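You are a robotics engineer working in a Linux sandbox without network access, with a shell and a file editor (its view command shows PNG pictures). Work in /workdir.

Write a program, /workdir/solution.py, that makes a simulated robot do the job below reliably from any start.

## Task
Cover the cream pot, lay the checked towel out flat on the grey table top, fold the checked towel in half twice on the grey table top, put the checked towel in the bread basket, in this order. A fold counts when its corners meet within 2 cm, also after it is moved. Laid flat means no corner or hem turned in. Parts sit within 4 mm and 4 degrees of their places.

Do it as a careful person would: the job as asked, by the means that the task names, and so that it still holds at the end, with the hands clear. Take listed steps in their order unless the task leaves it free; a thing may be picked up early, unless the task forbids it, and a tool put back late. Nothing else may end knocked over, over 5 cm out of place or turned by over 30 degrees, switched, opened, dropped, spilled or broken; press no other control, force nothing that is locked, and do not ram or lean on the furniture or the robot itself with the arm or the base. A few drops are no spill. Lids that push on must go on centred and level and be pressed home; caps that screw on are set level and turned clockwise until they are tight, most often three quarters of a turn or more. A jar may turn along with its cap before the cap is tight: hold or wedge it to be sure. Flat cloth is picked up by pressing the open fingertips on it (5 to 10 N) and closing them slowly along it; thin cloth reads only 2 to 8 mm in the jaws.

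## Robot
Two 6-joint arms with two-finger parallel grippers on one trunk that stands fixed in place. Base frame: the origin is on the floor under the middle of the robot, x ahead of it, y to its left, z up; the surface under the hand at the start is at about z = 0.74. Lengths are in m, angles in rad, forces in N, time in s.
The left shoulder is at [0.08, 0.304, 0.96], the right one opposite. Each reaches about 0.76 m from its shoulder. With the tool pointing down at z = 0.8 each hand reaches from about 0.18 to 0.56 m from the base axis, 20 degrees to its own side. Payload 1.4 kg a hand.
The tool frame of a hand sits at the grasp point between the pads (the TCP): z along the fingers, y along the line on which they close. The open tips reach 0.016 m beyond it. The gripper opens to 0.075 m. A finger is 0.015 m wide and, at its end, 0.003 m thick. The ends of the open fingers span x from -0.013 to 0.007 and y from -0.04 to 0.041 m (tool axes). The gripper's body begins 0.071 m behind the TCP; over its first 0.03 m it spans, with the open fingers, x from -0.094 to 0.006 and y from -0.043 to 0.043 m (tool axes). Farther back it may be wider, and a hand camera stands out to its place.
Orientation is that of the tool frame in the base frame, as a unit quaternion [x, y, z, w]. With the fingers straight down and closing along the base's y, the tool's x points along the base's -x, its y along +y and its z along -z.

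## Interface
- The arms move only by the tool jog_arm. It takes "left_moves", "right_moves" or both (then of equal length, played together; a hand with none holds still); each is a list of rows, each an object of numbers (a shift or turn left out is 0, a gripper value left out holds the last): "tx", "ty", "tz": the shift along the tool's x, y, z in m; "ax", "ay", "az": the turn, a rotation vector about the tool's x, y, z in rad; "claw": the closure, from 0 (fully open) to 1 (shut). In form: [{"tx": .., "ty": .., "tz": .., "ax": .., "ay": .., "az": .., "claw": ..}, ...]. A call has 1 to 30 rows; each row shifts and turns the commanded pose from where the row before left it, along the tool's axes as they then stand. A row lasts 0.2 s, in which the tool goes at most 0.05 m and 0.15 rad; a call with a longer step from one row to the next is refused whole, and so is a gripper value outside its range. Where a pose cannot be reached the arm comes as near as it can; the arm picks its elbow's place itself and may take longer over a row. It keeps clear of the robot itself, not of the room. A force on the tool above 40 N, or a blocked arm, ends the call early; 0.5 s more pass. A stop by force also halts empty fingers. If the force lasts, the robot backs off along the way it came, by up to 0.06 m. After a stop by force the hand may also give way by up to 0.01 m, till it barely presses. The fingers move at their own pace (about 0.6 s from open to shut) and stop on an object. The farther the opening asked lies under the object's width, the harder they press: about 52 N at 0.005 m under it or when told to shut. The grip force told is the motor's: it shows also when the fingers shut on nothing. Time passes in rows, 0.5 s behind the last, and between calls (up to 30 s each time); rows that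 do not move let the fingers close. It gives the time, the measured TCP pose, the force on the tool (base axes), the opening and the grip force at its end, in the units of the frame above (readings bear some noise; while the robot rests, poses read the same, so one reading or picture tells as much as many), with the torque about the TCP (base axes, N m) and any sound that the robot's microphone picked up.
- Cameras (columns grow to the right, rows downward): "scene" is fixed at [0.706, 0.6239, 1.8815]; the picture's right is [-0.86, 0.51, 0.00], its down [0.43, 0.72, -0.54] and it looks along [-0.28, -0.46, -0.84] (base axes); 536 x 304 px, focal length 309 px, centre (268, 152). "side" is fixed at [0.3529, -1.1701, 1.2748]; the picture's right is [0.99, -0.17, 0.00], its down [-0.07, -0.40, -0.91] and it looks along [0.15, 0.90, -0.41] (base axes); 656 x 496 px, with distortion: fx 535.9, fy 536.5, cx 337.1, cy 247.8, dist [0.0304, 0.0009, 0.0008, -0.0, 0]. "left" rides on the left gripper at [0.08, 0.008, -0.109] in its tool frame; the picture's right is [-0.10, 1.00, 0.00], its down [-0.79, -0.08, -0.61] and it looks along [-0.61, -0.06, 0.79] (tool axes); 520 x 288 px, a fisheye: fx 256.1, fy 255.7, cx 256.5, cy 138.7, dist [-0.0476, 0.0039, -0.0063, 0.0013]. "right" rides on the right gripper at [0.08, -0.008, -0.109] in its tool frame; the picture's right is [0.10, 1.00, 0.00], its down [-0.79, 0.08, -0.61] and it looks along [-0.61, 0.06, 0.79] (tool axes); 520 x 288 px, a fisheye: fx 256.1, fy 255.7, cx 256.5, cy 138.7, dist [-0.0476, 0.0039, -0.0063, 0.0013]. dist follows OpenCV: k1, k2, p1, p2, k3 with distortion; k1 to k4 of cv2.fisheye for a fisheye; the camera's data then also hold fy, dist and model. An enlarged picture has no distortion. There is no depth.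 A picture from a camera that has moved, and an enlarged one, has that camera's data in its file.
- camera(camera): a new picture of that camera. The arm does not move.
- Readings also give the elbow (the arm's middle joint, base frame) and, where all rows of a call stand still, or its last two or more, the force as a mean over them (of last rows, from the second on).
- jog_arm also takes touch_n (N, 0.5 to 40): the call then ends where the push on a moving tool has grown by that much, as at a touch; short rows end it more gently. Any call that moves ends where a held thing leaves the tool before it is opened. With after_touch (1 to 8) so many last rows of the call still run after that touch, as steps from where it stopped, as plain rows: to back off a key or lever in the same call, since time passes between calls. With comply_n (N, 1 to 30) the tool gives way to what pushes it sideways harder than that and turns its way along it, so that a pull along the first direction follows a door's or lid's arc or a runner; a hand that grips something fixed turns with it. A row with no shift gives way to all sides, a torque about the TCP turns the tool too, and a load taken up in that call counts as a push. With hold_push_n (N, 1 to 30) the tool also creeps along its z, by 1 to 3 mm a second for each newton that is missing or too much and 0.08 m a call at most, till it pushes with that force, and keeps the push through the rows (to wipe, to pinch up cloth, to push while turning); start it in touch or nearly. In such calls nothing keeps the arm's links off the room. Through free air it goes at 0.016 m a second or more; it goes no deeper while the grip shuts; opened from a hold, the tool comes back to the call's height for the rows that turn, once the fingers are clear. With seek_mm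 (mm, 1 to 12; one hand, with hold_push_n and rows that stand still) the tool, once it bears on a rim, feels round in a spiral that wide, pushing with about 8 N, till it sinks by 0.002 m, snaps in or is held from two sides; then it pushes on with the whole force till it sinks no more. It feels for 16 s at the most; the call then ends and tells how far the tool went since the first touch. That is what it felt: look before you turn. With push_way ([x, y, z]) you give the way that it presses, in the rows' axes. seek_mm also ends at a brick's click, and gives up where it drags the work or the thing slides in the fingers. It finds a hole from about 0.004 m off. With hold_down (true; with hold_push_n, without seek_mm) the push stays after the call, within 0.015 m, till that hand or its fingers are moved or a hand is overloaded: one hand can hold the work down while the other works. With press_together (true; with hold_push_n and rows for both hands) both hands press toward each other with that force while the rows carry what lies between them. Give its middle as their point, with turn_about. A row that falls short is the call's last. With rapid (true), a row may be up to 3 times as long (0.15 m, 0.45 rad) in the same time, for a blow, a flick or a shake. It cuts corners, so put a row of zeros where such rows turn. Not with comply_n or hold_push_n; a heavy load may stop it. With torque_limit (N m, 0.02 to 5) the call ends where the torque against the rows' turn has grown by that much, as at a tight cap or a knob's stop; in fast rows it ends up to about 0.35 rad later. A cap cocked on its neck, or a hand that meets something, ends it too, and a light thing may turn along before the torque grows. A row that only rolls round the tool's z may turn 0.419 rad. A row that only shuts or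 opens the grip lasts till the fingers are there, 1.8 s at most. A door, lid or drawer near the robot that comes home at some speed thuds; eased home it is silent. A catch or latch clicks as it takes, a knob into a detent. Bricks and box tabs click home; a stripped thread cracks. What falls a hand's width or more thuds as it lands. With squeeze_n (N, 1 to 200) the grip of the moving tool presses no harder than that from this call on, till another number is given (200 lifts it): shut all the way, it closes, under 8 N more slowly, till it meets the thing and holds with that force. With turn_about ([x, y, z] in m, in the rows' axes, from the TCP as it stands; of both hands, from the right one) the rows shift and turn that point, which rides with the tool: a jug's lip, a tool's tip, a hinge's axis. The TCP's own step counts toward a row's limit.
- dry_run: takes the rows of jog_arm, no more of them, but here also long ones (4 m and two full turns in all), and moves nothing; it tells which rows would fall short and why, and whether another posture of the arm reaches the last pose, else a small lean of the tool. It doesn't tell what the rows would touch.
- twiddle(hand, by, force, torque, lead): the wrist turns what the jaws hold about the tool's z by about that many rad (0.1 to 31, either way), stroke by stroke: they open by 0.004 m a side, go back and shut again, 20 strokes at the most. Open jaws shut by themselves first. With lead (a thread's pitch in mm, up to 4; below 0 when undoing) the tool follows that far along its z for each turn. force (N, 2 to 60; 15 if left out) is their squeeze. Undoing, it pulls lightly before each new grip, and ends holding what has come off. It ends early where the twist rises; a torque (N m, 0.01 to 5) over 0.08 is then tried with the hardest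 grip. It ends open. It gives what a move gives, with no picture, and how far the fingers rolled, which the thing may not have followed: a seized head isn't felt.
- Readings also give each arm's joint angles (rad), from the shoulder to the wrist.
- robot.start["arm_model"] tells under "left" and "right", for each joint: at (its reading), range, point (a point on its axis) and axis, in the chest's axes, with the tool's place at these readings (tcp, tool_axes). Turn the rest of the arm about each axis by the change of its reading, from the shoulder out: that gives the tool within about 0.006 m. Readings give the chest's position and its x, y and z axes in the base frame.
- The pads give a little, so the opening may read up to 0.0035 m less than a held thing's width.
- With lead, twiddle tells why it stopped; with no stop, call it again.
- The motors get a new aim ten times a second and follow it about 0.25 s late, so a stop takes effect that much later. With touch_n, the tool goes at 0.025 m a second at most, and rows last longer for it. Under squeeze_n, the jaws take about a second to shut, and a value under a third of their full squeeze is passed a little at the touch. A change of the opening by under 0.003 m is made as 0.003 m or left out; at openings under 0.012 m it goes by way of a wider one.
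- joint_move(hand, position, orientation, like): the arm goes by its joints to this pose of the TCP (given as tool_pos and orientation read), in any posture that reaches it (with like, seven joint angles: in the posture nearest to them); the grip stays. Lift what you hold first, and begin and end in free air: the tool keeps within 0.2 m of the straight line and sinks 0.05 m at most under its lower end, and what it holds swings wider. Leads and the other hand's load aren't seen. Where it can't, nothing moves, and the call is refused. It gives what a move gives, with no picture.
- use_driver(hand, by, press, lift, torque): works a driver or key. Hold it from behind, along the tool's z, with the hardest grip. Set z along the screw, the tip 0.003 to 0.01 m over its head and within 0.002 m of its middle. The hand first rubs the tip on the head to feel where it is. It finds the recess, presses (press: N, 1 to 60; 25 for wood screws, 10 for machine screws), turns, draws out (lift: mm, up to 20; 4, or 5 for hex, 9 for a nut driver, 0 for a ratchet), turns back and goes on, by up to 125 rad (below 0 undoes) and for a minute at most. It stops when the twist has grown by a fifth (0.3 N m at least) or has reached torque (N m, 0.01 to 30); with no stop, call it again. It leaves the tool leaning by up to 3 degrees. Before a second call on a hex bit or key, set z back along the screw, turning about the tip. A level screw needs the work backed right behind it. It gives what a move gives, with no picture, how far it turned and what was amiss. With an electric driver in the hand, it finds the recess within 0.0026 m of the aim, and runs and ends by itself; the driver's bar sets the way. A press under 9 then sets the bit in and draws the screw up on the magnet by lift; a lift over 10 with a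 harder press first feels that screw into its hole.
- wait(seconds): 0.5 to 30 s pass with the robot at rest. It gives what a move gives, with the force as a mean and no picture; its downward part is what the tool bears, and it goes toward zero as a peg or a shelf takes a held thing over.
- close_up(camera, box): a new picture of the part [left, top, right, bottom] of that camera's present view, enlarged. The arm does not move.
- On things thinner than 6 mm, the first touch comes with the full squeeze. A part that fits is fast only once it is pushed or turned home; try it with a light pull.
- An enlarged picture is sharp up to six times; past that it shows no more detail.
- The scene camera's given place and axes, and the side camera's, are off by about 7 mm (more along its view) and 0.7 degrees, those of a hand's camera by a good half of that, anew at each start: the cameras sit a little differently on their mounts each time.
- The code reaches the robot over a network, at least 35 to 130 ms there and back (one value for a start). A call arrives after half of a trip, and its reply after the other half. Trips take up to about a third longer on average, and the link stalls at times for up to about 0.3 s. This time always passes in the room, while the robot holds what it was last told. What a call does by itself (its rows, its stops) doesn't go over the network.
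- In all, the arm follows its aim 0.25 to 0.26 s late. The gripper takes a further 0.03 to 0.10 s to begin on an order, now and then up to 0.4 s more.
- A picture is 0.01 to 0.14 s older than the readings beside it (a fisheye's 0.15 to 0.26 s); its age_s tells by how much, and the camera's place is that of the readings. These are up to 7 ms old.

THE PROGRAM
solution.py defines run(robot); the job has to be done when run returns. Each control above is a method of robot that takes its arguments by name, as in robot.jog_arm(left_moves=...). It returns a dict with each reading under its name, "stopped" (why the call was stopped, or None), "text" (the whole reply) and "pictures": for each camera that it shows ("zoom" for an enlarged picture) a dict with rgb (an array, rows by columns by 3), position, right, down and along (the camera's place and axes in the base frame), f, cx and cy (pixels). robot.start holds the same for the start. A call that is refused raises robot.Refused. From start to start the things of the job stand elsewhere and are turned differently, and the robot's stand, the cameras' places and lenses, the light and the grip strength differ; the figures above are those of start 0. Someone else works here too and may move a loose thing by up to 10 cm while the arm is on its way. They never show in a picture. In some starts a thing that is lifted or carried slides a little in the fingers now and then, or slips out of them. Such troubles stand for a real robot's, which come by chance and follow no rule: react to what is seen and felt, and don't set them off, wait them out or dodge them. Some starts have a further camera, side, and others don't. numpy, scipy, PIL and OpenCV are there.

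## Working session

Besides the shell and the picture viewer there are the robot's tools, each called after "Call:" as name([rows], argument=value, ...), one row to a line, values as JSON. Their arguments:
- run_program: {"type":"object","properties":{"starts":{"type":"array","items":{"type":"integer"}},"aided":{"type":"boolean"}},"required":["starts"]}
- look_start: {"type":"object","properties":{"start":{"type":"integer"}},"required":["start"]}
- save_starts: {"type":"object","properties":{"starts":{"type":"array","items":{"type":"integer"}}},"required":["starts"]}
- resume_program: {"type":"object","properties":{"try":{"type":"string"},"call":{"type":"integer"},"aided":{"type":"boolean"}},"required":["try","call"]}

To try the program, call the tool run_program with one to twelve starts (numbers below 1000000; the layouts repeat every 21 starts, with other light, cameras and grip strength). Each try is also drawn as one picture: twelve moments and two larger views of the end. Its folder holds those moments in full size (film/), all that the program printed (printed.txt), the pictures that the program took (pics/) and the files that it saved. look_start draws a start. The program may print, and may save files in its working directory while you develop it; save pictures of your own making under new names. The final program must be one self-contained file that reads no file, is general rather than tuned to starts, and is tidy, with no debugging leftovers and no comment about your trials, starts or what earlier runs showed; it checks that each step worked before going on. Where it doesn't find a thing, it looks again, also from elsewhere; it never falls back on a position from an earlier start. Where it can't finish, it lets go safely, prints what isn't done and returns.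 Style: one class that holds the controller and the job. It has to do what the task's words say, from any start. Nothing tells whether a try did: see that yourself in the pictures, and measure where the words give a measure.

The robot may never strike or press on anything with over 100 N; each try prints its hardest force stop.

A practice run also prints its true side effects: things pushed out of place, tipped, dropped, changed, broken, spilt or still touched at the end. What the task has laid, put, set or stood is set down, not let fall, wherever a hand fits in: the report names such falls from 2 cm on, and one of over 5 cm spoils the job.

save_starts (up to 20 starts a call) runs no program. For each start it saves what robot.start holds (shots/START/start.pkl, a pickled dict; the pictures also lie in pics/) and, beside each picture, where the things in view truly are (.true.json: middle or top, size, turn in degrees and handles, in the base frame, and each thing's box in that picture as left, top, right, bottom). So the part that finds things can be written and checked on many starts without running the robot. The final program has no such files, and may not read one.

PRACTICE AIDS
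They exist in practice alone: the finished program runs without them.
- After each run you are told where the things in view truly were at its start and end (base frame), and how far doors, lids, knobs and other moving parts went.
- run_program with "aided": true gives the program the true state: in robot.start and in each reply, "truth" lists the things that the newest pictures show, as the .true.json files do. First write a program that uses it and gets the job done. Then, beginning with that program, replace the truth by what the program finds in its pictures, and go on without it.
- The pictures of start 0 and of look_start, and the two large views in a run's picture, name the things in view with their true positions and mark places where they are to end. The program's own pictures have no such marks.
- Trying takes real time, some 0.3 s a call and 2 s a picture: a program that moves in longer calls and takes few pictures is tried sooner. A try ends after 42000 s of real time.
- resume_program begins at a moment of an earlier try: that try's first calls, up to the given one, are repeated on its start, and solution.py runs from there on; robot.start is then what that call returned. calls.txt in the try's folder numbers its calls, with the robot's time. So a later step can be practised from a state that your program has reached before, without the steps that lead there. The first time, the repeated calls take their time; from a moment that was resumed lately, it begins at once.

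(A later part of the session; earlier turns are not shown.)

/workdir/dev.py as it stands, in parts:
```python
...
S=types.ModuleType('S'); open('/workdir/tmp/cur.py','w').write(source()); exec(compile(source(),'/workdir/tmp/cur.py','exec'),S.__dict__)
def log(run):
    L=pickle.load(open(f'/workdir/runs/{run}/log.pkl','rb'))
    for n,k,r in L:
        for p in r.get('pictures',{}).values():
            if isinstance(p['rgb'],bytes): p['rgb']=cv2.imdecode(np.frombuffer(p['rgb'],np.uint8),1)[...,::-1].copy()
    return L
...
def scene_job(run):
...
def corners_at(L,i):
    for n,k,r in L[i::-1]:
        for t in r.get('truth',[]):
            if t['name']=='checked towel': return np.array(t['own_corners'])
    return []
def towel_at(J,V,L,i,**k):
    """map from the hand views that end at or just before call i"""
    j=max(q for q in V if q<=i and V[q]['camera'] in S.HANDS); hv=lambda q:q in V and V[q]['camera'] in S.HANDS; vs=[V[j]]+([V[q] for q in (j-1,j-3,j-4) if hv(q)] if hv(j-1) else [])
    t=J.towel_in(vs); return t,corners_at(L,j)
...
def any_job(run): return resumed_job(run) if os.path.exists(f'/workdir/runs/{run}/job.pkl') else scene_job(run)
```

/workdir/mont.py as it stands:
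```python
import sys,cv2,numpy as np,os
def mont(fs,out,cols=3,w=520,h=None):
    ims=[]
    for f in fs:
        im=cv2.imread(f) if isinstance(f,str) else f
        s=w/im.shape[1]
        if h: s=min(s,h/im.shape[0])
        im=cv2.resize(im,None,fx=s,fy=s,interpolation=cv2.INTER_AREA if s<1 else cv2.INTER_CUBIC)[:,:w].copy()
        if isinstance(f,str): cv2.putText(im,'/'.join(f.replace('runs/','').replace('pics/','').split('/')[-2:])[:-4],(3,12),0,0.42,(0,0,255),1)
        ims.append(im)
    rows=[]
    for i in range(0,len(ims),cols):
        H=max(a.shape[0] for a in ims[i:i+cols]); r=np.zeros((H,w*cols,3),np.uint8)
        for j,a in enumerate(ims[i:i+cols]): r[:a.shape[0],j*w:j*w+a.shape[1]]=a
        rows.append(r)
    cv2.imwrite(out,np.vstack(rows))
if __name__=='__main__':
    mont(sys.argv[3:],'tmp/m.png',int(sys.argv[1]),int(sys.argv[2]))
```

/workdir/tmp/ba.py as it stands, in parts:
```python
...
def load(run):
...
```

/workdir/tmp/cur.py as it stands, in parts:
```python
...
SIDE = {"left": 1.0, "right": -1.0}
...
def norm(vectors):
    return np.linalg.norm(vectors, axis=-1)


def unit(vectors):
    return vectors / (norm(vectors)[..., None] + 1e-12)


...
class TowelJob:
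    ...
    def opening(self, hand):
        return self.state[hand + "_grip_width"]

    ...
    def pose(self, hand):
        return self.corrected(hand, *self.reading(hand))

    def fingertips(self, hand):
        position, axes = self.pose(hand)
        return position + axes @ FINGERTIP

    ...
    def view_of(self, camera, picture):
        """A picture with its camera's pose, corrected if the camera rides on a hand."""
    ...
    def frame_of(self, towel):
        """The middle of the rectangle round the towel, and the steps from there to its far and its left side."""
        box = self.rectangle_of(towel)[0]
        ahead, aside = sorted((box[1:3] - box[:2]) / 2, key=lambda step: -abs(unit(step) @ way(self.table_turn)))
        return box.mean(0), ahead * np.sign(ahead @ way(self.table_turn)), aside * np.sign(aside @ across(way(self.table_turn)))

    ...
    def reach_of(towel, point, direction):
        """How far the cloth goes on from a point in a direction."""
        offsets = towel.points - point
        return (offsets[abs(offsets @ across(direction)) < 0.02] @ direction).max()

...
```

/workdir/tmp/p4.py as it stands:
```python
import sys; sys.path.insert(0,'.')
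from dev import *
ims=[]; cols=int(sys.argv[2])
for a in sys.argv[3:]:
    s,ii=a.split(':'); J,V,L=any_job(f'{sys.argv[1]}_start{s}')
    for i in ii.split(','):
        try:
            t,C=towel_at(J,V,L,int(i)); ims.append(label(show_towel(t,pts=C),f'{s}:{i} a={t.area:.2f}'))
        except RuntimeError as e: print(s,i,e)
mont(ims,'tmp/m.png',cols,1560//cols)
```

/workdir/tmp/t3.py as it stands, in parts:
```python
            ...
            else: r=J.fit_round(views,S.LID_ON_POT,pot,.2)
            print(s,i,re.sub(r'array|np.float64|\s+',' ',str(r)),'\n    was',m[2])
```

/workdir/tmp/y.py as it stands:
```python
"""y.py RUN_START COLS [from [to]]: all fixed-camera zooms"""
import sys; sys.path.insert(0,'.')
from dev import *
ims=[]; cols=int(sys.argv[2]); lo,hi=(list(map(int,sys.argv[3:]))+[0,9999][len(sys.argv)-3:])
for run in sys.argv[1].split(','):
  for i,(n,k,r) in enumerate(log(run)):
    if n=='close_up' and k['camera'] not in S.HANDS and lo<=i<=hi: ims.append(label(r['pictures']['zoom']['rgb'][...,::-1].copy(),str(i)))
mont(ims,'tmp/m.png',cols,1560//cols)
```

```bash
cd /workdir; for s in 63 64 67 71; do echo "== $s"; awk '/ROUND/{n++} n==1' runs/024_start$s/out.txt | grep -v "towel \[" | grep -vE "\] (left|right) \[|hanging|yaw|flat\?|laid" | sed -E 's/ [0-9]+r\]/]/; s/np.float64//g; s/!! stopped: stopped in row ([0-9]+) \((.*) hand\): (.{20}).*/stop \2 \3/' | cut -c1-70 | tr '\n' ';'; echo; done
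```

```text
== 63
[72 89s] ROUND 0.25 [] [(-0.84), (-1.21), (-0.62), (-1.06), (-1.14)];[80 106s] pinched {'left': 0.0038};[84 117s] shot tail;[87 119s] setting left;[92 128s] corner right [0.304 0.028] 0.73;[97 135s] pinched {'right': 0.0025};[102 147s] shot tail;[105 152s] corner left [0.34  0.118] 0.81;[110 163s] pinched {'left': 0.0034};[116 178s] setting left;[120 183s] shot apex;[123 187s] corner left [0.272 0.508] 0.41;[128 194s] pinched {'left': 0.0023};[134 208s] setting left;[138 215s] shot apex;[141 218s] corner left [0.27  0.492] -0.8;[146 229s] pinched {'left': 0.0036};[152 242s] setting left;[156 249s] shot apex;[159 252s] corner left [0.284 0.454] -0.76;[165 260s] pinched {'left': 0.0023};[171 274s] setting left;[175 281s] shot apex;[178 284s] corner left [0.27  0.452] -0.64;[183 295s] pinched {'left': 0.0023};[185 301s] TROUBLE the towel does not open;[192 318s] setting left;
== 64
[72 94s] ROUND 0.22 [] [(-1.33), (-0.71), (-0.48), (-0.51), (-0.06), (;[81 111s] pinched {'left': 0.0064};[85 122s] shot tail;[88 125s] setting left;[93 133s] corner right [0.41  0.004] 0.37;[99 142s] pinched {'right': 0.0018};[104 155s] shot tail;[107 159s] corner left [0.434 0.072] -0.35;[113 168s] pinched {'left': 0.0023};[119 185s] setting left;[123 192s] shot apex;[126 194s] corner left [0.406 0.058] -0.55;[131 206s] pinched {'left': 0.0023};[133 214s] stop right the force on the too;[133 214s] stretched 0.423 1.2;[134 216s] stop right the force on the too;[134 216s] stretched 0.425 -0.0;[134 216s] LAY 0.425 toward;[138 225s] setting left right;
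== 67
[72 92s] ROUND 0.23 [] [(-0.83), (-0.4), (-0.2), (-1.51), (-0.86), (-0;[81 107s] pinched {'left': 0.0071};[85 117s] shot tail;[88 119s] setting left;[93 128s] corner right [ 0.394 -0.004] 0.44;[98 135s] pinched {'right': 0.0036};[103 148s] shot tail;[106 152s] corner left [0.37 0.02] 0;[112 164s] pinched {'left': 0.0027};[118 182s] setting left;[122 188s] shot apex;[125 192s] corner left [ 0.268 -0.026] 0.64;[130 199s] pinched {'left': 0.0023};[136 217s] setting left;[140 223s] shot apex;[143 226s] corner left [ 0.368 -0.052] 0.76;[148 233s] pinched {'left': 0.0023};[150 240s] stop right the force on the too;[150 240s] stretched 0.419 1.2;[151 243s] stop left the force on the too;[151 243s] stretched 0.42 3.1;[151 243s] LAY 0.42 toward;[155 251s] setting left right;
== 71
[75 99s] ROUND 0.21 [] [(0.1), (-0.11), (-0.07), (-0.04), (-1.26)];[83 114s] pinched {'left': 0.006};[87 123s] shot tail;[90 126s] setting left;[95 135s] corner right [0.326 0.026] 0.55;[101 148s] pinched {'right': 0.0046};[106 162s] shot tail;[109 166s] corner left [ 0.35  -0.006] -0.56;[114 174s] pinched {'left': 0.0032};[120 192s] setting left;[124 198s] shot apex;[127 203s] corner left [0.286 0.04 ] 0.11;[133 216s] pinched {'left': 0.0032};[139 231s] setting left;[143 238s] shot apex;[146 241s] corner left [ 0.368 -0.04 ] 0.77;[151 248s] pinched {'left': 0.0021};[153 256s] stop right the force on the too;[153 256s] stretched 0.43 2.2;[154 258s] stop right the force on the too;[154 258s] stretched 0.432 1.4;[154 258s] LAY 0.432 toward;[158 266s] setting left right;
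```

```bash
cd /workdir; awk '/FLAT/{n++} n>=1' runs/024_start69/out.txt | sed -E 's/ [0-9]+r\]/]/; s/np.float64//g' | grep -v shot | cut -c1-170; grep -B4 FLAT runs/024_start69/out.txt | cut -c1-170; OMP_NUM_THREADS=1 python3 tmp/y.py 024_start69 6 199 300; cp tmp/m.png tmp/m1.png; OMP_NUM_THREADS=1 python3 tmp/p4.py 024 3 69:200,226,253; python3 -c "
import cv2,numpy as np
a,b=cv2.imread('tmp/m1.png'),cv2.imread('tmp/m.png'); cv2.imwrite('tmp/m.png',np.vstack([a,b]))"
```

```text
[200 320s] FLAT
[206 334s] pinched {'left': 0.0023, 'right': 0.0105}
[207 334s]  towel [[0.277, -0.097, 0.741], [0.289, 0.376, 0.753], [0.561, 0.38, 0.742], [0.56, -0.098, 0.741]] 0.87 0.774
[209 336s]  towel [[0.39, -0.093, 0.767], [0.383, 0.364, 0.778], [0.413, 0.379, 0.757], [0.408, -0.089, 0.753]] 0.15 0.922
[211 339s]  towel [[0.52, -0.171, 0.783], [0.527, 0.29, 0.788], [0.549, 0.299, 0.769], [0.533, -0.16, 0.771]] 0.14 0.937
[213 343s]  towel [[0.441, -0.176, 0.749], [0.453, 0.299, 0.741], [0.472, 0.302, 0.741], [0.473, -0.175, 0.741]] 0.5 0.779
[214 344s] setting left right
[214 344s] left [0.311 0.279 0.761]
[214 344s] right [ 0.313 -0.161  0.761]
[223 355s]  towel [[0.443, -0.177, 0.741], [0.448, 0.298, 0.741], [0.468, 0.301, 0.743], [0.471, -0.175, 0.741]] 0.52 0.757
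[223 355s]  towel [[0.443, -0.177, 0.741], [0.448, 0.298, 0.741], [0.468, 0.301, 0.743], [0.471, -0.175, 0.741]] 0.52 0.757
[223 355s] GAP 1 [[-28.0, -2.0, 0.0], [-20.0, -3.0, -2.0]]
[223 355s] DIMS 1 0.543 [0.186 0.483] [0.004 0.008 0.017 0.014] [-0.186  0.181]
[230 370s] pinched {'left': 0.0027}
[231 370s]  towel [[0.445, -0.151, 0.741], [0.452, 0.272, 0.741], [0.474, 0.266, 0.745], [0.474, -0.136, 0.741]] 0.46 0.785
[233 373s]  towel [[0.464, 0.063, 0.767], [0.465, 0.069, 0.769], [0.489, 0.09, 0.788], [0.479, 0.065, 0.786]] 0.06 1.02
[235 378s]  towel [[0.466, 0.529, 0.774], [0.469, 0.54, 0.776], [0.494, 0.552, 0.796], [0.482, 0.527, 0.792]] 0.07 1.025
[238 386s]  towel [[0.453, 0.292, 0.741], [0.452, 0.292, 0.743], [0.488, 0.275, 0.746], [0.484, 0.273, 0.745]] 0.26 0.793
[239 387s] setting left
[239 387s] left [0.383 0.079 0.763]
[248 396s]  towel [[0.454, 0.29, 0.741], [0.453, 0.29, 0.743], [0.489, 0.271, 0.746], [0.484, 0.27, 0.745]] 0.28 0.758
[248 396s]  towel [[0.454, 0.29, 0.741], [0.453, 0.29, 0.743], [0.489, 0.271, 0.746], [0.484, 0.27, 0.745]] 0.28 0.758
[248 396s] GAP 2 [[-30.0, 20.0, -4.0], [-36.0, 19.0, -3.0], [1.0, 0.0, -2.0], [5.0, 1.0, 1.0]]
[248 396s] DIMS 2 0.274 [0.188 0.252] [0.023 0.01  0.024 0.008] [-0.181  0.286]
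[255 411s] scooped 0.0031
[258 416s]  towel [[0.451, 0.116, 0.772], [0.47, 0.132, 0.775], [0.495, 0.117, 0.793], [0.45, 0.106, 0.776]] 0.09 1.013
[260 421s]  towel [[0.611, -0.384, 0.798], [0.623, -0.385, 0.799], [0.623, -0.406, 0.812], [0.59, -0.375, 0.801]] 0.08 1.039
[262 426s]  towel [[0.582, -0.413, 0.747], [0.584, -0.412, 0.748], [0.582, -0.444, 0.751], [0.573, -0.403, 0.746]] 0.24 0.806
[263 427s] setting right
[263 427s] right [ 0.372 -0.42   0.771]
[267 432s]  towel [[0.581, -0.413, 0.747], [0.583, -0.412, 0.748], [0.582, -0.444, 0.751], [0.572, -0.403, 0.746]] 0.27 0.764
[267 432s] GAP 3 [[9.0, -10.0, 1.0], [1.0, 32.0, -3.0], [-2.0, -1.0, -1.0], [10.0, -41.0, 5.0]]
[269 435s] DIMS 3 0.288 [0.183 0.257] [0.014 0.009 0.012 0.004] [-0.127 -0.281]
[271 437s] end
[191 310s 1887r] right [ 0.549 -0.07   0.771]
[199 320s 1911r] laid
[200 320s 1913r]  towel [[0.247, -0.098, 0.741], [0.259, 0.374, 0.754], [0.578, 0.374, 0.744], [0.577, -0.094, 0.741]] 0.97 0.756
[200 320s 1913r] flat? 1.024 [0.35  0.476] [0.02  0.012 0.005 0.015] [-0.342 -0.341  0.009  0.007]
[200 320s 1913r] FLAT
```

View /workdir/tmp/m.png

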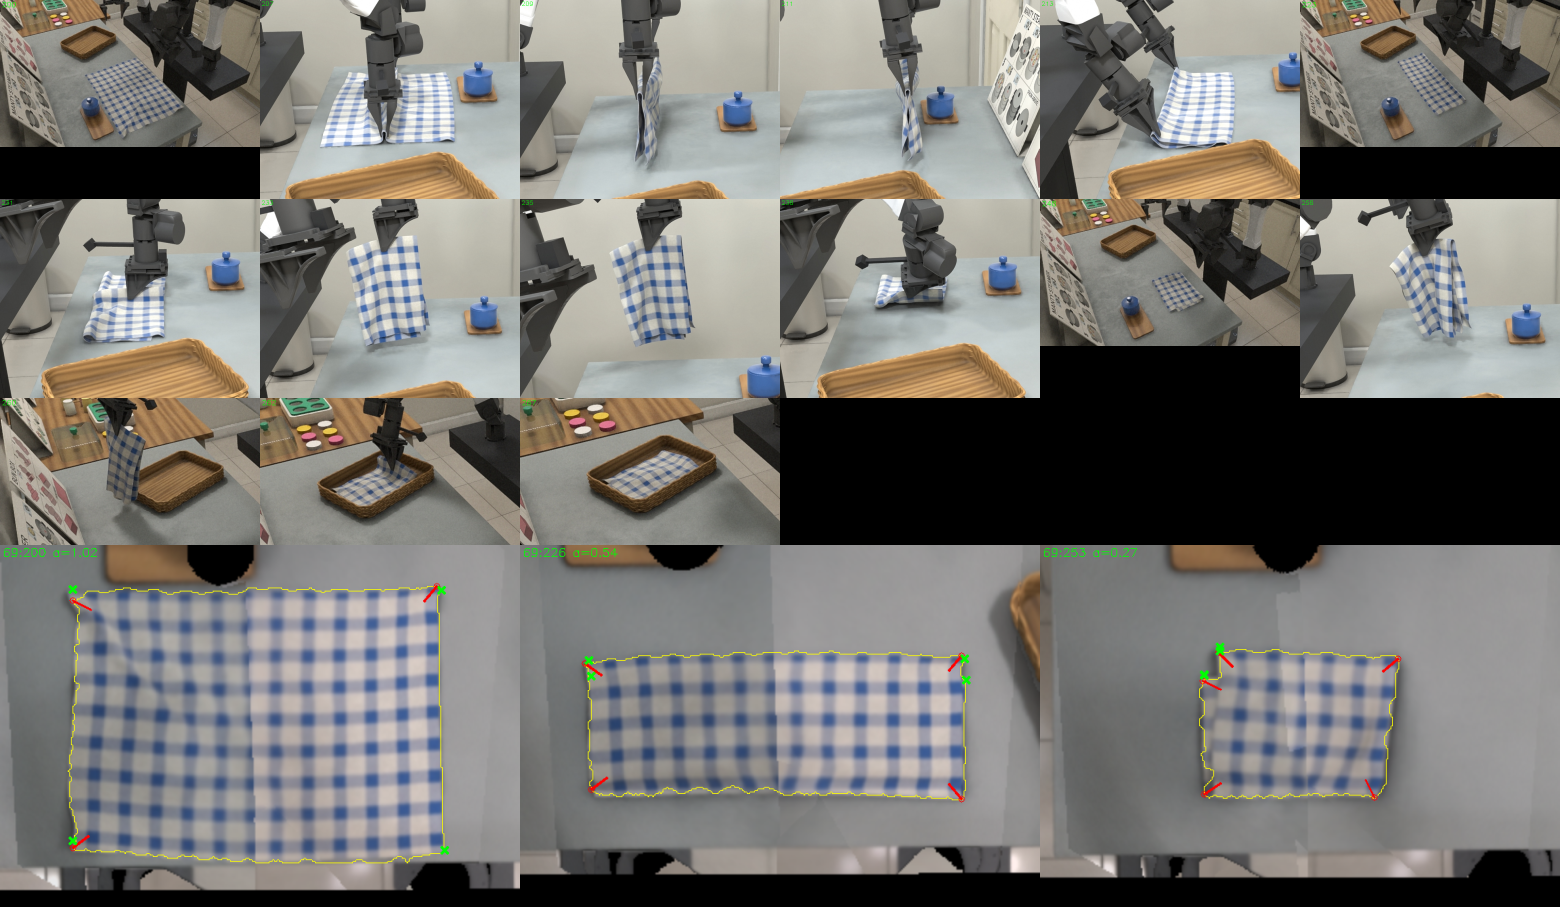

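```bash
cd /workdir; for r in 015_start7 016_start43 015_start4 015_start2 015_start5 015_start16; do echo "== $r"; awk '/FLAT|flat True|GAP 0/{n++} n>=1' runs/$r/out.txt | sed -E 's/ [0-9]+r\]/]/; s/np.float64//g' | grep -E "pinched|towel|GAP" | uniq | head -14 | cut -c1-150; done; for r in 017_start7 018_start7; do echo "== $r"; grep -E "pinched|towel|GAP" runs/$r/out.txt | sed -E 's/ [0-9]+r\]/]/' | uniq | head -8| cut -c1-150; done
```

```text
== 015_start7
[133 215s] pinched {'left': 0.0025, 'right': 0.0039}
[134 215s]  towel [[0.279, -0.197, 0.741], [0.293, 0.273, 0.743], [0.553, 0.269, 0.741], [0.538, -0.206, 0.744]] 0.8 0.786
[136 216s]  towel [[0.388, -0.2, 0.776], [0.41, 0.269, 0.777], [0.442, 0.271, 0.779], [0.464, -0.191, 0.784]] 0.11 0.941
[138 219s]  towel [[0.533, -0.233, 0.783], [0.526, 0.23, 0.791], [0.557, 0.238, 0.793], [0.563, -0.225, 0.792]] 0.08 0.956
[140 223s]  towel [[0.456, -0.233, 0.742], [0.45, 0.237, 0.741], [0.454, 0.237, 0.743], [0.451, -0.236, 0.746]] 0.46 0.791
[147 229s]  towel [[0.456, -0.231, 0.742], [0.447, 0.239, 0.741], [0.451, 0.238, 0.743], [0.454, -0.233, 0.746]] 0.51 0.755
[147 229s] GAP 1 [[2.0, 2.0, -4.0], [-4.0, 1.0, -2.0]]
[153 245s] pinched {'right': 0.0066}
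[154 245s]  towel [[0.425, -0.218, 0.742], [0.414, 0.221, 0.741], [0.417, 0.22, 0.742], [0.424, -0.219, 0.746]] 0.45 0.776
[161 259s] pinched {'right': 0.0034}
[162 259s]  towel [[0.412, -0.19, 0.742], [0.416, 0.197, 0.741], [0.422, 0.184, 0.743], [0.41, -0.186, 0.745]] 0.39 0.797
[164 261s]  towel [[0.421, -0.033, 0.783], [0.414, 0.003, 0.78], [0.424, 0.026, 0.792], [0.412, -0.039, 0.793]] 0.06 1.024
[166 264s]  towel [[0.472, 0.135, 0.804], [0.476, 0.164, 0.803], [0.493, 0.182, 0.825], [0.463, 0.123, 0.812]] 0.07 1.047
[168 269s]  towel [[0.46, 0.042, 0.741], [0.433, 0.055, 0.741], [0.448, 0.048, 0.742], [0.456, 0.012, 0.741]] 0.24 0.806
== 016_start43
[207 332s] pinched {'left': 0.0029, 'right': 0.0026}
[208 332s]  towel [[0.269, -0.175, 0.741], [0.302, 0.296, 0.741], [0.564, 0.291, 0.743], [0.563, -0.185, 0.742]] 0.85 0.773
[210 334s]  towel [[0.425, -0.18, 0.755], [0.409, 0.285, 0.778], [0.429, 0.293, 0.775], [0.427, -0.178, 0.756]] 0.13 0.924
[212 337s]  towel [[0.541, -0.226, 0.767], [0.516, 0.237, 0.794], [0.549, 0.247, 0.791], [0.553, -0.223, 0.77]] 0.12 0.939
[214 341s]  towel [[0.472, -0.225, 0.741], [0.446, 0.25, 0.742], [0.452, 0.251, 0.744], [0.476, -0.223, 0.744]] 0.48 0.779
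[224 349s]  towel [[0.465, -0.225, 0.741], [0.446, 0.249, 0.744], [0.452, 0.25, 0.745], [0.469, -0.224, 0.744]] 0.49 0.765
[224 349s] GAP 1 [[-4.0, -1.0, -3.0], [-6.0, -1.0, -1.0]]
[231 364s] pinched {'right': 0.0032}
[232 364s]  towel [[0.463, -0.191, 0.741], [0.448, 0.217, 0.745], [0.456, 0.212, 0.746], [0.467, -0.189, 0.744]] 0.42 0.783
[234 366s]  towel [[0.473, -0.032, 0.793], [0.462, 0.001, 0.768], [0.461, 0.051, 0.79], [0.46, -0.044, 0.791]] 0.07 1.019
[236 369s]  towel [[0.465, 0.109, 0.799], [0.48, 0.139, 0.78], [0.51, 0.152, 0.809], [0.452, 0.114, 0.792]] 0.08 1.024
[238 375s]  towel [[0.48, 0.045, 0.741], [0.457, 0.076, 0.745], [0.484, 0.058, 0.744], [0.415, -0.03, 0.745]] 0.25 0.796
[248 385s]  towel [[0.481, 0.045, 0.741], [0.457, 0.077, 0.744], [0.485, 0.058, 0.744], [0.415, -0.029, 0.745]] 0.27 0.763
[248 385s] GAP 2 [[66.0, 74.0, -4.0], [-28.0, 19.0, 0.0], [24.0, -32.0, -3.0], [70.0, 87.0, -1.0]]
== 015_start4
== 015_start2
== 015_start5
== 015_start16
== 017_start7
[9 234s]  towel [[0.456, -0.231, 0.742], [0.447, 0.239, 0.741], [0.451, 0.238, 0.743], [0.454, -0.233, 0.746]] 0.51 0.755
[9 234s] GAP 1 [[2.0, 2.0, -4.0], [-4.0, 1.0, -2.0]]
[15 247s] pinched {'left': 0.0031}
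[16 247s]  towel [[0.446, -0.198, 0.742], [0.442, 0.201, 0.741], [0.446, 0.199, 0.742], [0.445, -0.199, 0.746]] 0.41 0.812
[18 250s]  towel [[0.46, -0.071, 0.828], [0.411, -0.046, 0.741], [0.444, -0.023, 0.753], [0.454, -0.074, 0.827]] 0.06 1.021
[20 254s]  towel [[0.444, 0.396, 0.828], [0.384, 0.416, 0.75], [0.433, 0.451, 0.762], [0.439, 0.394, 0.828]] 0.07 1.037
[22 261s]  towel [[0.471, 0.211, 0.741], [0.421, 0.302, 0.741], [0.466, 0.291, 0.741], [0.465, 0.214, 0.741]] 0.27 0.808
[32 270s]  towel [[0.471, 0.211, 0.741], [0.421, 0.302, 0.741], [0.466, 0.29, 0.741], [0.465, 0.213, 0.741]] 0.3 0.764
== 018_start7
[9 234s]  towel [[0.456, -0.231, 0.742], [0.447, 0.239, 0.741], [0.451, 0.238, 0.743], [0.454, -0.233, 0.746]] 0.51 0.755
[9 234s] GAP 1 [[2.0, 2.0, -4.0], [-4.0, 1.0, -2.0]]
[15 248s] pinched {'left': 0.0038}
[16 248s]  towel [[0.454, -0.196, 0.742], [0.445, 0.202, 0.741], [0.449, 0.201, 0.743], [0.453, -0.198, 0.746]] 0.43 0.784
[18 250s]  towel [[0.466, -0.007, 0.79], [0.461, 0.015, 0.791], [0.454, 0.04, 0.794], [0.469, -0.013, 0.793]] 0.05 1.024
[20 254s]  towel [[0.481, 0.431, 0.796], [0.479, 0.443, 0.799], [0.474, 0.473, 0.805], [0.487, 0.423, 0.8]] 0.05 1.032
[22 261s]  towel [[0.477, 0.263, 0.742], [0.478, 0.261, 0.744], [0.481, 0.26, 0.746], [0.48, 0.262, 0.741]] 0.24 0.804
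[32 270s]  towel [[0.477, 0.263, 0.742], [0.478, 0.261, 0.744], [0.481, 0.26, 0.746], [0.48, 0.262, 0.741]] 0.26 0.756
```

```bash
cd /workdir; cat > tmp/q1.py <<'EOF'
import sys; sys.path.insert(0,'.')
from dev import *
for run,flat,pin in (('024_start69',199,206),('016_start43',201,207),('015_start7',127,133)):
    J,V,L=any_job(run); t,C=towel_at(J,V,L,flat+1); C=corners_at(L,flat+1)
    middle,ahead,aside=J.frame_of(t); print(run,'true mids',((C[0]+C[3])/2)[:2],((C[1]+C[2])/2)[:2])
    for hand in S.HANDS:
        outward=S.SIDE[hand]*S.unit(aside); hem=t.points[(t.points-middle)@outward>S.norm(aside)-0.05]; pc=np.percentile((hem-middle)@S.unit(ahead),[0,3,97,100])
        level=middle+pc[1:3].mean()*S.unit(ahead); aim=level+(J.reach_of(t,level,outward)-0.015)*outward; print(' ',hand,'aim',aim,pc)
        for i in range(pin-4,pin+1):
            J.state=L[i][2]; ax=J.pose(hand)[1]; print('    ',i,list(L[i][1])[2:],((J.fingertips(hand)-np.r_[aim,.74])*1000).round(1),'y axis',ax[:,1].round(2),'z',ax[:,2].round(2),round(J.opening(hand),4))
EOF
OMP_NUM_THREADS=1 python3 tmp/q1.py
```

```text
024_start69 true mids [ 0.412 -0.096] [0.4185 0.374 ]
  left aim [0.4099 0.3611] [-0.159  -0.1489  0.1591  0.1712]
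     202 [] [-2.3 -1.1 17.5] y axis [-1.   -0.01  0.01] z [-0.01 -0.   -1.  ] 0.0749
     203 [] [-2.4 -0.9 17.6] y axis [-1.   -0.01  0.01] z [-0.01 -0.   -1.  ] 0.0749
     204 [] [0.7 0.6 2.3] y axis [-1.   -0.01 -0.01] z [ 0.01 -0.01 -1.  ] 0.0749
     205 ['hold_push_n', 'push_way'] [-2.3 -2.4  1.8] y axis [-1.   -0.01 -0.01] z [ 0.01 -0.02 -1.  ] 0.0023
     206 [] [-4.6 -2.1 17.3] y axis [-1.   -0.01  0.01] z [-0.01 -0.02 -1.  ] 0.0023
  right aim [ 0.4101 -0.0771] [-0.1749 -0.1571  0.1631  0.1749]
     202 [] [-0.3 -2.  18.5] y axis [-1.   -0.    0.01] z [-0.01 -0.   -1.  ] 0.0749
     203 [] [-0.8 -2.5 17.5] y axis [-1. -0.  0.] z [-0.   -0.01 -1.  ] 0.0749
     204 [] [-1.9 -2.   3.1] y axis [-1.   -0.01 -0.01] z [ 0.01 -0.   -1.  ] 0.0749
     205 ['hold_push_n', 'push_way'] [-4.5 -4.5  2.3] y axis [-1.   -0.01 -0.01] z [ 0.01 -0.01 -1.  ] 0.0109
     206 [] [-2.9 -4.4 14.6] y axis [-1.   -0.01  0.01] z [-0.01 -0.02 -1.  ] 0.0105
016_start43 true mids [ 0.4215 -0.1795] [0.439 0.285]
  left aim [0.4385 0.2686] [-0.1642 -0.1534  0.1603  0.174 ]
     203 [] [ 4.6 -0.6 29.7] y axis [ 1.   -0.03  0.02] z [ 0.02  0.   -1.  ] 0.0749
     204 [] [-0.3  0.7 18.5] y axis [ 1.   -0.04 -0.  ] z [-0.  0. -1.] 0.0749
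     205 [] [-2.5  1.7 -2.2] y axis [ 1.   -0.04  0.  ] z [ 0.  0. -1.] 0.0749
     206 ['hold_push_n', 'push_way'] [ 1.   3.9 -3. ] y axis [ 1.   -0.04  0.02] z [ 0.02  0.02 -1.  ] 0.0032
     207 [] [-7.4  4.8 10.8] y axis [ 1.   -0.04 -0.03] z [-0.03  0.02 -1.  ] 0.0029
  right aim [ 0.4186 -0.1727] [-0.1673 -0.1571  0.1618  0.174 ]
     203 [] [ 3.3 -5.9 31.2] y axis [-1.    0.05 -0.01] z [ 0.01 -0.   -1.  ] 0.0749
     204 [] [ 0.5 -0.9 18. ] y axis [-1.    0.05 -0.  ] z [ 0. -0. -1.] 0.0749
     205 [] [-2.9 -1.5  1. ] y axis [-1.    0.05 -0.01] z [ 0.01 -0.01 -1.  ] 0.0749
     206 ['hold_push_n', 'push_way'] [-1.3 -2.6  0.7] y axis [-1.    0.05 -0.01] z [ 0.01 -0.02 -1.  ] 0.0026
     207 [] [-8.2 -7.3 13.5] y axis [-1.    0.04  0.02] z [-0.02 -0.03 -1.  ] 0.0026
015_start7 true mids [ 0.414  -0.1995] [0.429 0.27 ]
  left aim [0.4242 0.2574] [-0.1667 -0.1565  0.1597  0.1741]
     129 [] [ 2.9  4.  28.8] y axis [ 1.   -0.02  0.02] z [ 0.02  0.01 -1.  ] 0.075
     130 [] [-0.6  1.8 19.3] y axis [ 1.   -0.02 -0.  ] z [-0.  0. -1.] 0.075
     131 [] [-2.6  1.  -2.7] y axis [ 1.   -0.03  0.  ] z [ 0.  0. -1.] 0.075
     132 ['hold_push_n', 'push_way'] [-0.5  1.7 -3.5] y axis [ 1.   -0.03  0.01] z [ 0.01  0.01 -1.  ] 0.0025
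     133 [] [-5.9  3.4 11. ] y axis [ 1.   -0.02 -0.02] z [-0.02  0.02 -1.  ] 0.0025
  right aim [ 0.4132 -0.1829] [-0.1653 -0.1559  0.1615  0.1741]
     129 [] [ 3.7 -3.1 31.3] y axis [-1.    0.04 -0.01] z [ 0.01 -0.01 -1.  ] 0.0749
     130 [] [-1.3 -1.7 19.3] y axis [-1.    0.02  0.  ] z [-0.   -0.01 -1.  ] 0.0749
     131 [] [-4.2 -2.7  0.8] y axis [-1.    0.02 -0.  ] z [ 0.   -0.01 -1.  ] 0.075
     132 ['hold_push_n', 'push_way'] [-6.1 -4.5  0.3] y axis [-1.    0.02  0.  ] z [-0.   -0.01 -1.  ] 0.0065
     133 [] [-6.4 -6.3 15. ] y axis [-1.    0.03  0.02] z [-0.02 -0.02 -1.  ] 0.0039
```

```bash
cd /workdir; cat > tmp/q2.py <<'EOF'
import sys; sys.path.insert(0,'.')
from dev import *
for run,flat,pin in (('024_start69',222,230),('018_start7',9,15)):
    J,V,L=any_job(run) if run[2]=='4' else (None,None,None)
    if J is None: 
        J,_,_=scene_job('015_start7'); L=log(run); V={}
        for i,(n,k,r) in enumerate(L):
            if 'left_tool_pos' in r: J.state=r
            if n in('camera','close_up'): V[i]=J.view_of(k['camera'],r['pictures'].get('zoom') or r['pictures'][k['camera']])
    t,C=towel_at(J,V,L,flat+1); C=corners_at(L,flat+1)
    middle,ahead,aside=J.frame_of(t); print(run,'true mid',C.mean(0)[:2],'ends',C[:,1],'box',middle,aside,ahead)
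    middle=middle+S.unit(ahead)*(J.reach_of(t,middle,S.unit(ahead))-J.reach_of(t,middle,-S.unit(ahead)))/2; print(' aim',middle)
    for i in range(pin-4,pin+1):
        J.state=L[i][2]; ax=J.pose('left')[1]; print('    ',i,list(L[i][1])[1:],((J.fingertips('left')-np.r_[middle,.74])*1000).round(1),'y axis',ax[:,1].round(2),'z',ax[:,2].round(2),round(J.opening('left'),4))
ims=[]
for run,flat in (('024_start69',199),('016_start43',201),('015_start7',127)):
    J,V,L=any_job(run); t,C=towel_at(J,V,L,flat+1); C=corners_at(L,flat+1)[:,:2]; blue=t.colours@[-1,0,1]
    u,v=np.meshgrid(np.linspace(-.06,1.06,560),np.linspace(-.08,1.08,410)); P=(C[0]*((1-u)*(1-v))[...,None]+C[1]*(u*(1-v))[...,None]+C[2]*(u*v)[...,None]+C[3]*((1-u)*v)[...,None])
    im=np.stack([S.ndimage.map_coordinates(t.colours[...,c],np.moveaxis(P/S.CELL,-1,0),order=1) for c in (2,1,0)],-1); ims.append(np.clip(np.exp(im)*140,0,255).astype(np.uint8))
    b=im[...,0]-im[...,2]
    for prof,x,size in ((b[100:300].mean(0),u[0],.47),(b[:,150:400].mean(1),v[:,0],.33)):
        m=(x>.04)&(x<.96); ns=np.arange(8,14,.02); z=np.array([((prof-prof[m].mean())*np.exp(-2j*np.pi*n*(x-.5)))[m].sum() for n in ns]); k=abs(z).argmax(); print(run,'periods',ns[k].round(2),'pitch',round(size/ns[k]*1000,1),'blue centre from middle',round(-np.angle(z[k])/2/np.pi*size/ns[k]*1000,1))
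mont(ims,'tmp/m.png',3,520)
EOF
OMP_NUM_THREADS=1 python3 tmp/q2.py
```

```text
024_start69 true mid [0.4575 0.0617] ends [-0.177  0.298  0.301 -0.175] box [0.3874 0.065 ] [0.0023 0.2417] [ 0.0933 -0.0009]
 aim [0.3881 0.065 ]
     226 [] [-0.4  2.5 18.2] y axis [0.01 1.   0.01] z [-0.    0.01 -1.  ] 0.0749
     227 [] [-1.6  0.7 17.7] y axis [0.01 1.   0.01] z [-0.01  0.01 -1.  ] 0.0749
     228 [] [-2.  -0.5  2.6] y axis [ 0.01  1.   -0.  ] z [-0. -0. -1.] 0.0749
     229 ['hold_push_n', 'push_way'] [-1.7 -3.6  2.4] y axis [ 0.    1.   -0.02] z [-0.   -0.02 -1.  ] 0.0031
     230 [] [-6.8  1.3 14.8] y axis [0. 1. 0.] z [-0.03  0.   -1.  ] 0.0027
018_start7 true mid [0.452  0.0032] ends [-0.231  0.239  0.238 -0.233] box [0.3709 0.0016] [-0.0041  0.2414] [0.0893 0.0015]
 aim [0.372  0.0016]
     11 [] [ 3.7 -1.2 26. ] y axis [-0.01  1.   -0.01] z [ 0.01 -0.01 -1.  ] 0.075
     12 [] [-0.9  0.8 18.4] y axis [-0.02  1.    0.  ] z [-0.  0. -1.] 0.075
     13 [] [-3.5  1.5 -2.8] y axis [-0.02  1.   -0.  ] z [-0. -0. -1.] 0.075
     14 ['hold_push_n', 'push_way'] [-4.1  0.1 -3.7] y axis [-0.02  1.   -0.01] z [-0.   -0.01 -1.  ] 0.0038
     15 [] [-7.9  3.   7.9] y axis [-0.02  1.    0.02] z [-0.03  0.01 -1.  ] 0.0038
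024_start69 periods 8.0 pitch 58.8 blue centre from middle -0.0
024_start69 periods 8.0 pitch 41.2 blue centre from middle -0.0
016_start43 periods 8.0 pitch 58.8 blue centre from middle -0.0
016_start43 periods 8.0 pitch 41.2 blue centre from middle -0.0
015_start7 periods 8.0 pitch 58.8 blue centre from middle -0.0
015_start7 periods 8.0 pitch 41.2 blue centre from middle -0.0
```

View /workdir/tmp/m.png

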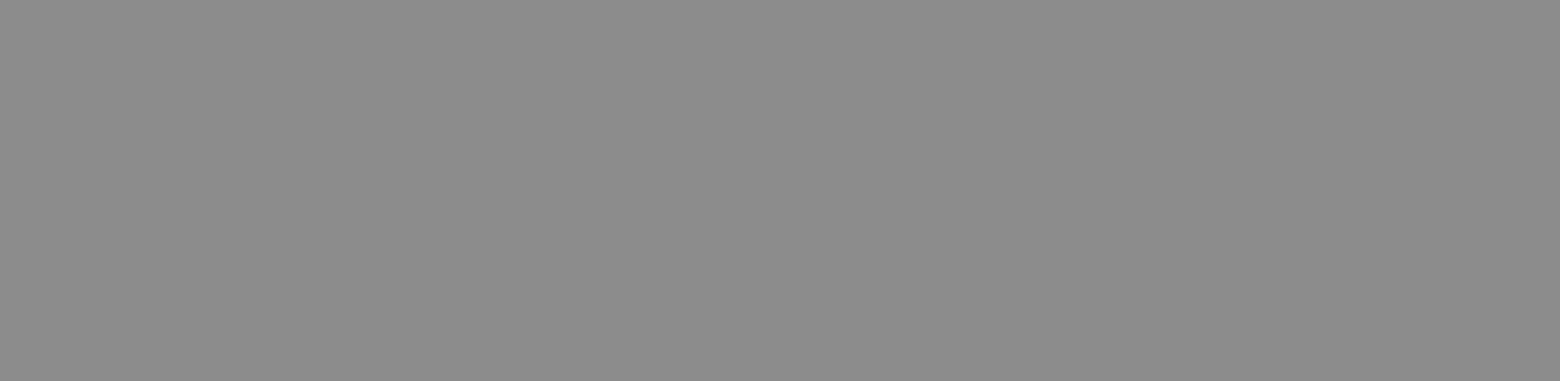

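```bash
cd /workdir; sed -i 's|np.moveaxis(P/S.CELL,-1,0)|np.moveaxis((P-S.GRID[0,0])/S.CELL,-1,0)|; s|for run,flat,pin in ((.*|for run,flat,pin in ():|' tmp/q2.py; OMP_NUM_THREADS=1 python3 tmp/q2.py
```

```text
024_start69 periods 12.2 pitch 38.5 blue centre from middle 11.5
024_start69 periods 8.1 pitch 40.7 blue centre from middle -1.9
016_start43 periods 11.96 pitch 39.3 blue centre from middle 3.9
016_start43 periods 8.44 pitch 39.1 blue centre from middle 0.3
015_start7 periods 11.86 pitch 39.6 blue centre from middle 9.9
015_start7 periods 8.32 pitch 39.7 blue centre from middle -1.9
```

View /workdir/tmp/m.png

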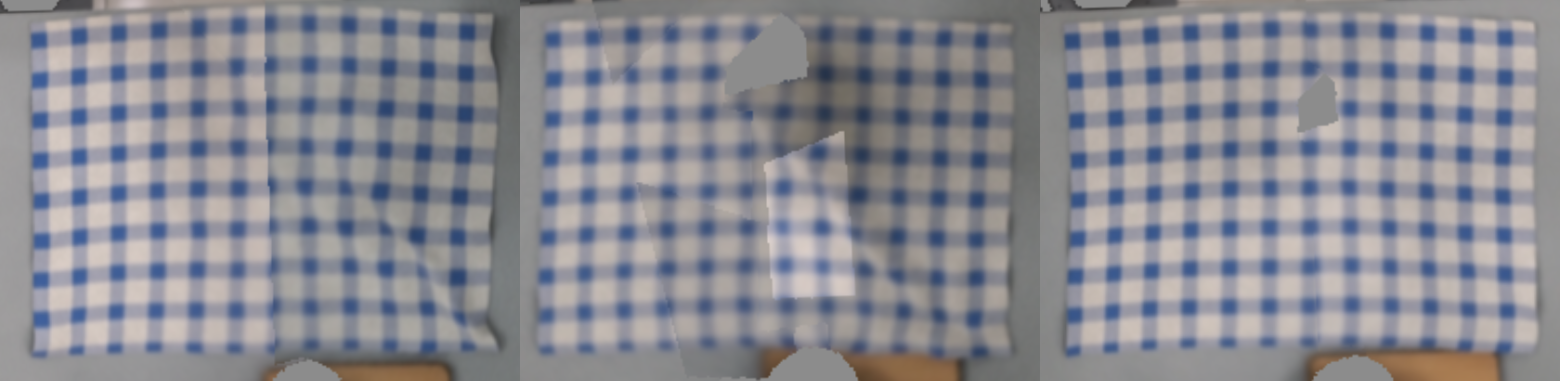

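```bash
cd /workdir; python3 - <<'EOF'
import glob,pickle,numpy as np
for f in sorted(glob.glob('runs/0[12]*_start*/log.pkl')):
    if f[5:8] not in('014','015','016','024'): continue
    L=pickle.load(open(f,'rb')); last={}; o=[]
    for i,(n,k,r) in enumerate(L):
        if 'left_tool_pos' in r: st=r
        for t in r.get('truth',[]):
            p=np.array(t.get('centre') or t.get('top')); nm=t['name']
            if nm in last and np.linalg.norm((p-last[nm][0])[:2])>.02 and nm!='basket':
                d=min(np.linalg.norm(np.array(s[h+'_tool_pos'])-q) for h in('left','right') for s,q in((st,p),(last[nm][2],last[nm][0])))
                if 'towel' in nm and (d<.3 or min(st['left_grip_width'],st['right_grip_width'],last[nm][2]['left_grip_width'],last[nm][2]['right_grip_width'])<.06): pass
                elif 'lid' in nm and min(st['left_grip_width'],st['right_grip_width'])<.03: pass
                else: o.append(f"{nm[-10:]} {last[nm][1]}-{i} t={st['time_s']:.0f} by {((p-last[nm][0])*1000).round()} hand {d:.2f}")
            last[nm]=(p,i,st)
    if o: print(f[5:-8],o[:3])
EOF
```

```text
014_start16 ['ir jar lid 13-13 t=12 by [82.  0.  0.] hand 0.40', 'ir jar lid 13-14 t=12 by [-82.   0.   0.] hand 0.40', 'ir jar lid 14-14 t=12 by [82.  0.  0.] hand 0.40']
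014_start2 [' cream lid 32-33 t=65 by [41. 64. -5.] hand 0.12']
015_start0 ['ir jar lid 13-13 t=12 by [82.  0.  0.] hand 0.40', 'ir jar lid 13-14 t=12 by [-82.   0.   0.] hand 0.40', 'ir jar lid 14-14 t=12 by [82.  0.  0.] hand 0.40']
015_start14 ['ir jar lid 13-13 t=13 by [82.  0.  0.] hand 0.41', 'ir jar lid 13-14 t=13 by [-82.   0.   0.] hand 0.41', 'ir jar lid 14-14 t=13 by [82.  0.  0.] hand 0.41']
015_start15 [' cream lid 221-222 t=285 by [ 13.  66. -17.] hand 0.03', 'ving board 221-222 t=285 by [ -4. -31.   0.] hand 0.15']
015_start16 ['ir jar lid 13-13 t=12 by [82.  0.  0.] hand 0.40', 'ir jar lid 13-14 t=12 by [-82.   0.   0.] hand 0.40', 'ir jar lid 14-14 t=12 by [82.  0.  0.] hand 0.40']
015_start2 ['ir jar lid 297-298 t=522 by [ 82. 156.   0.] hand 0.26', 'ir jar lid 298-298 t=522 by [-82.   0.   0.] hand 0.26', 'ir jar lid 298-298 t=522 by [ 82. -78.   0.] hand 0.27']
015_start4 ['ir jar lid 304-305 t=532 by [-82.   0.   0.] hand 0.40', 'ir jar lid 305-305 t=532 by [82.  0.  0.] hand 0.40', 'ir jar lid 305-306 t=534 by [-82.   0.   0.] hand 0.43']
015_start7 ['ir jar lid 186-187 t=300 by [-82.   0.   0.] hand 0.38', 'ir jar lid 187-187 t=300 by [82.  0.  0.] hand 0.38', 'ir jar lid 187-188 t=302 by [-82.   0.   0.] hand 0.41']
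016_start42 ['ir jar lid 13-13 t=14 by [82.  0.  0.] hand 0.40', 'ir jar lid 13-14 t=14 by [-82.   0.   0.] hand 0.40', 'ir jar lid 14-14 t=14 by [82.  0.  0.] hand 0.40']
016_start43 ['ir jar lid 262-263 t=416 by [ 82. 156.   0.] hand 0.29', 'ir jar lid 263-263 t=416 by [-82.   0.   0.] hand 0.29', 'ir jar lid 263-263 t=416 by [ 82. -78.   0.] hand 0.29']
016_start58 ['ir jar lid 13-13 t=13 by [82.  0.  0.] hand 0.41', 'ir jar lid 13-14 t=13 by [-82.   0.   0.] hand 0.41', 'ir jar lid 14-14 t=13 by [82.  0.  0.] hand 0.41']
024_start63 ['ir jar lid 13-13 t=12 by [82.  0.  0.] hand 0.40', 'ir jar lid 13-14 t=12 by [-82.   0.   0.] hand 0.40', 'ir jar lid 14-14 t=12 by [82.  0.  0.] hand 0.40']
024_start69 ['ir jar lid 263-264 t=428 by [ 0. 78.  0.] hand 0.36', 'ir jar lid 264-264 t=428 by [82.  0.  0.] hand 0.36', 'ir jar lid 264-264 t=428 by [-82. -78.   0.] hand 0.39']
```

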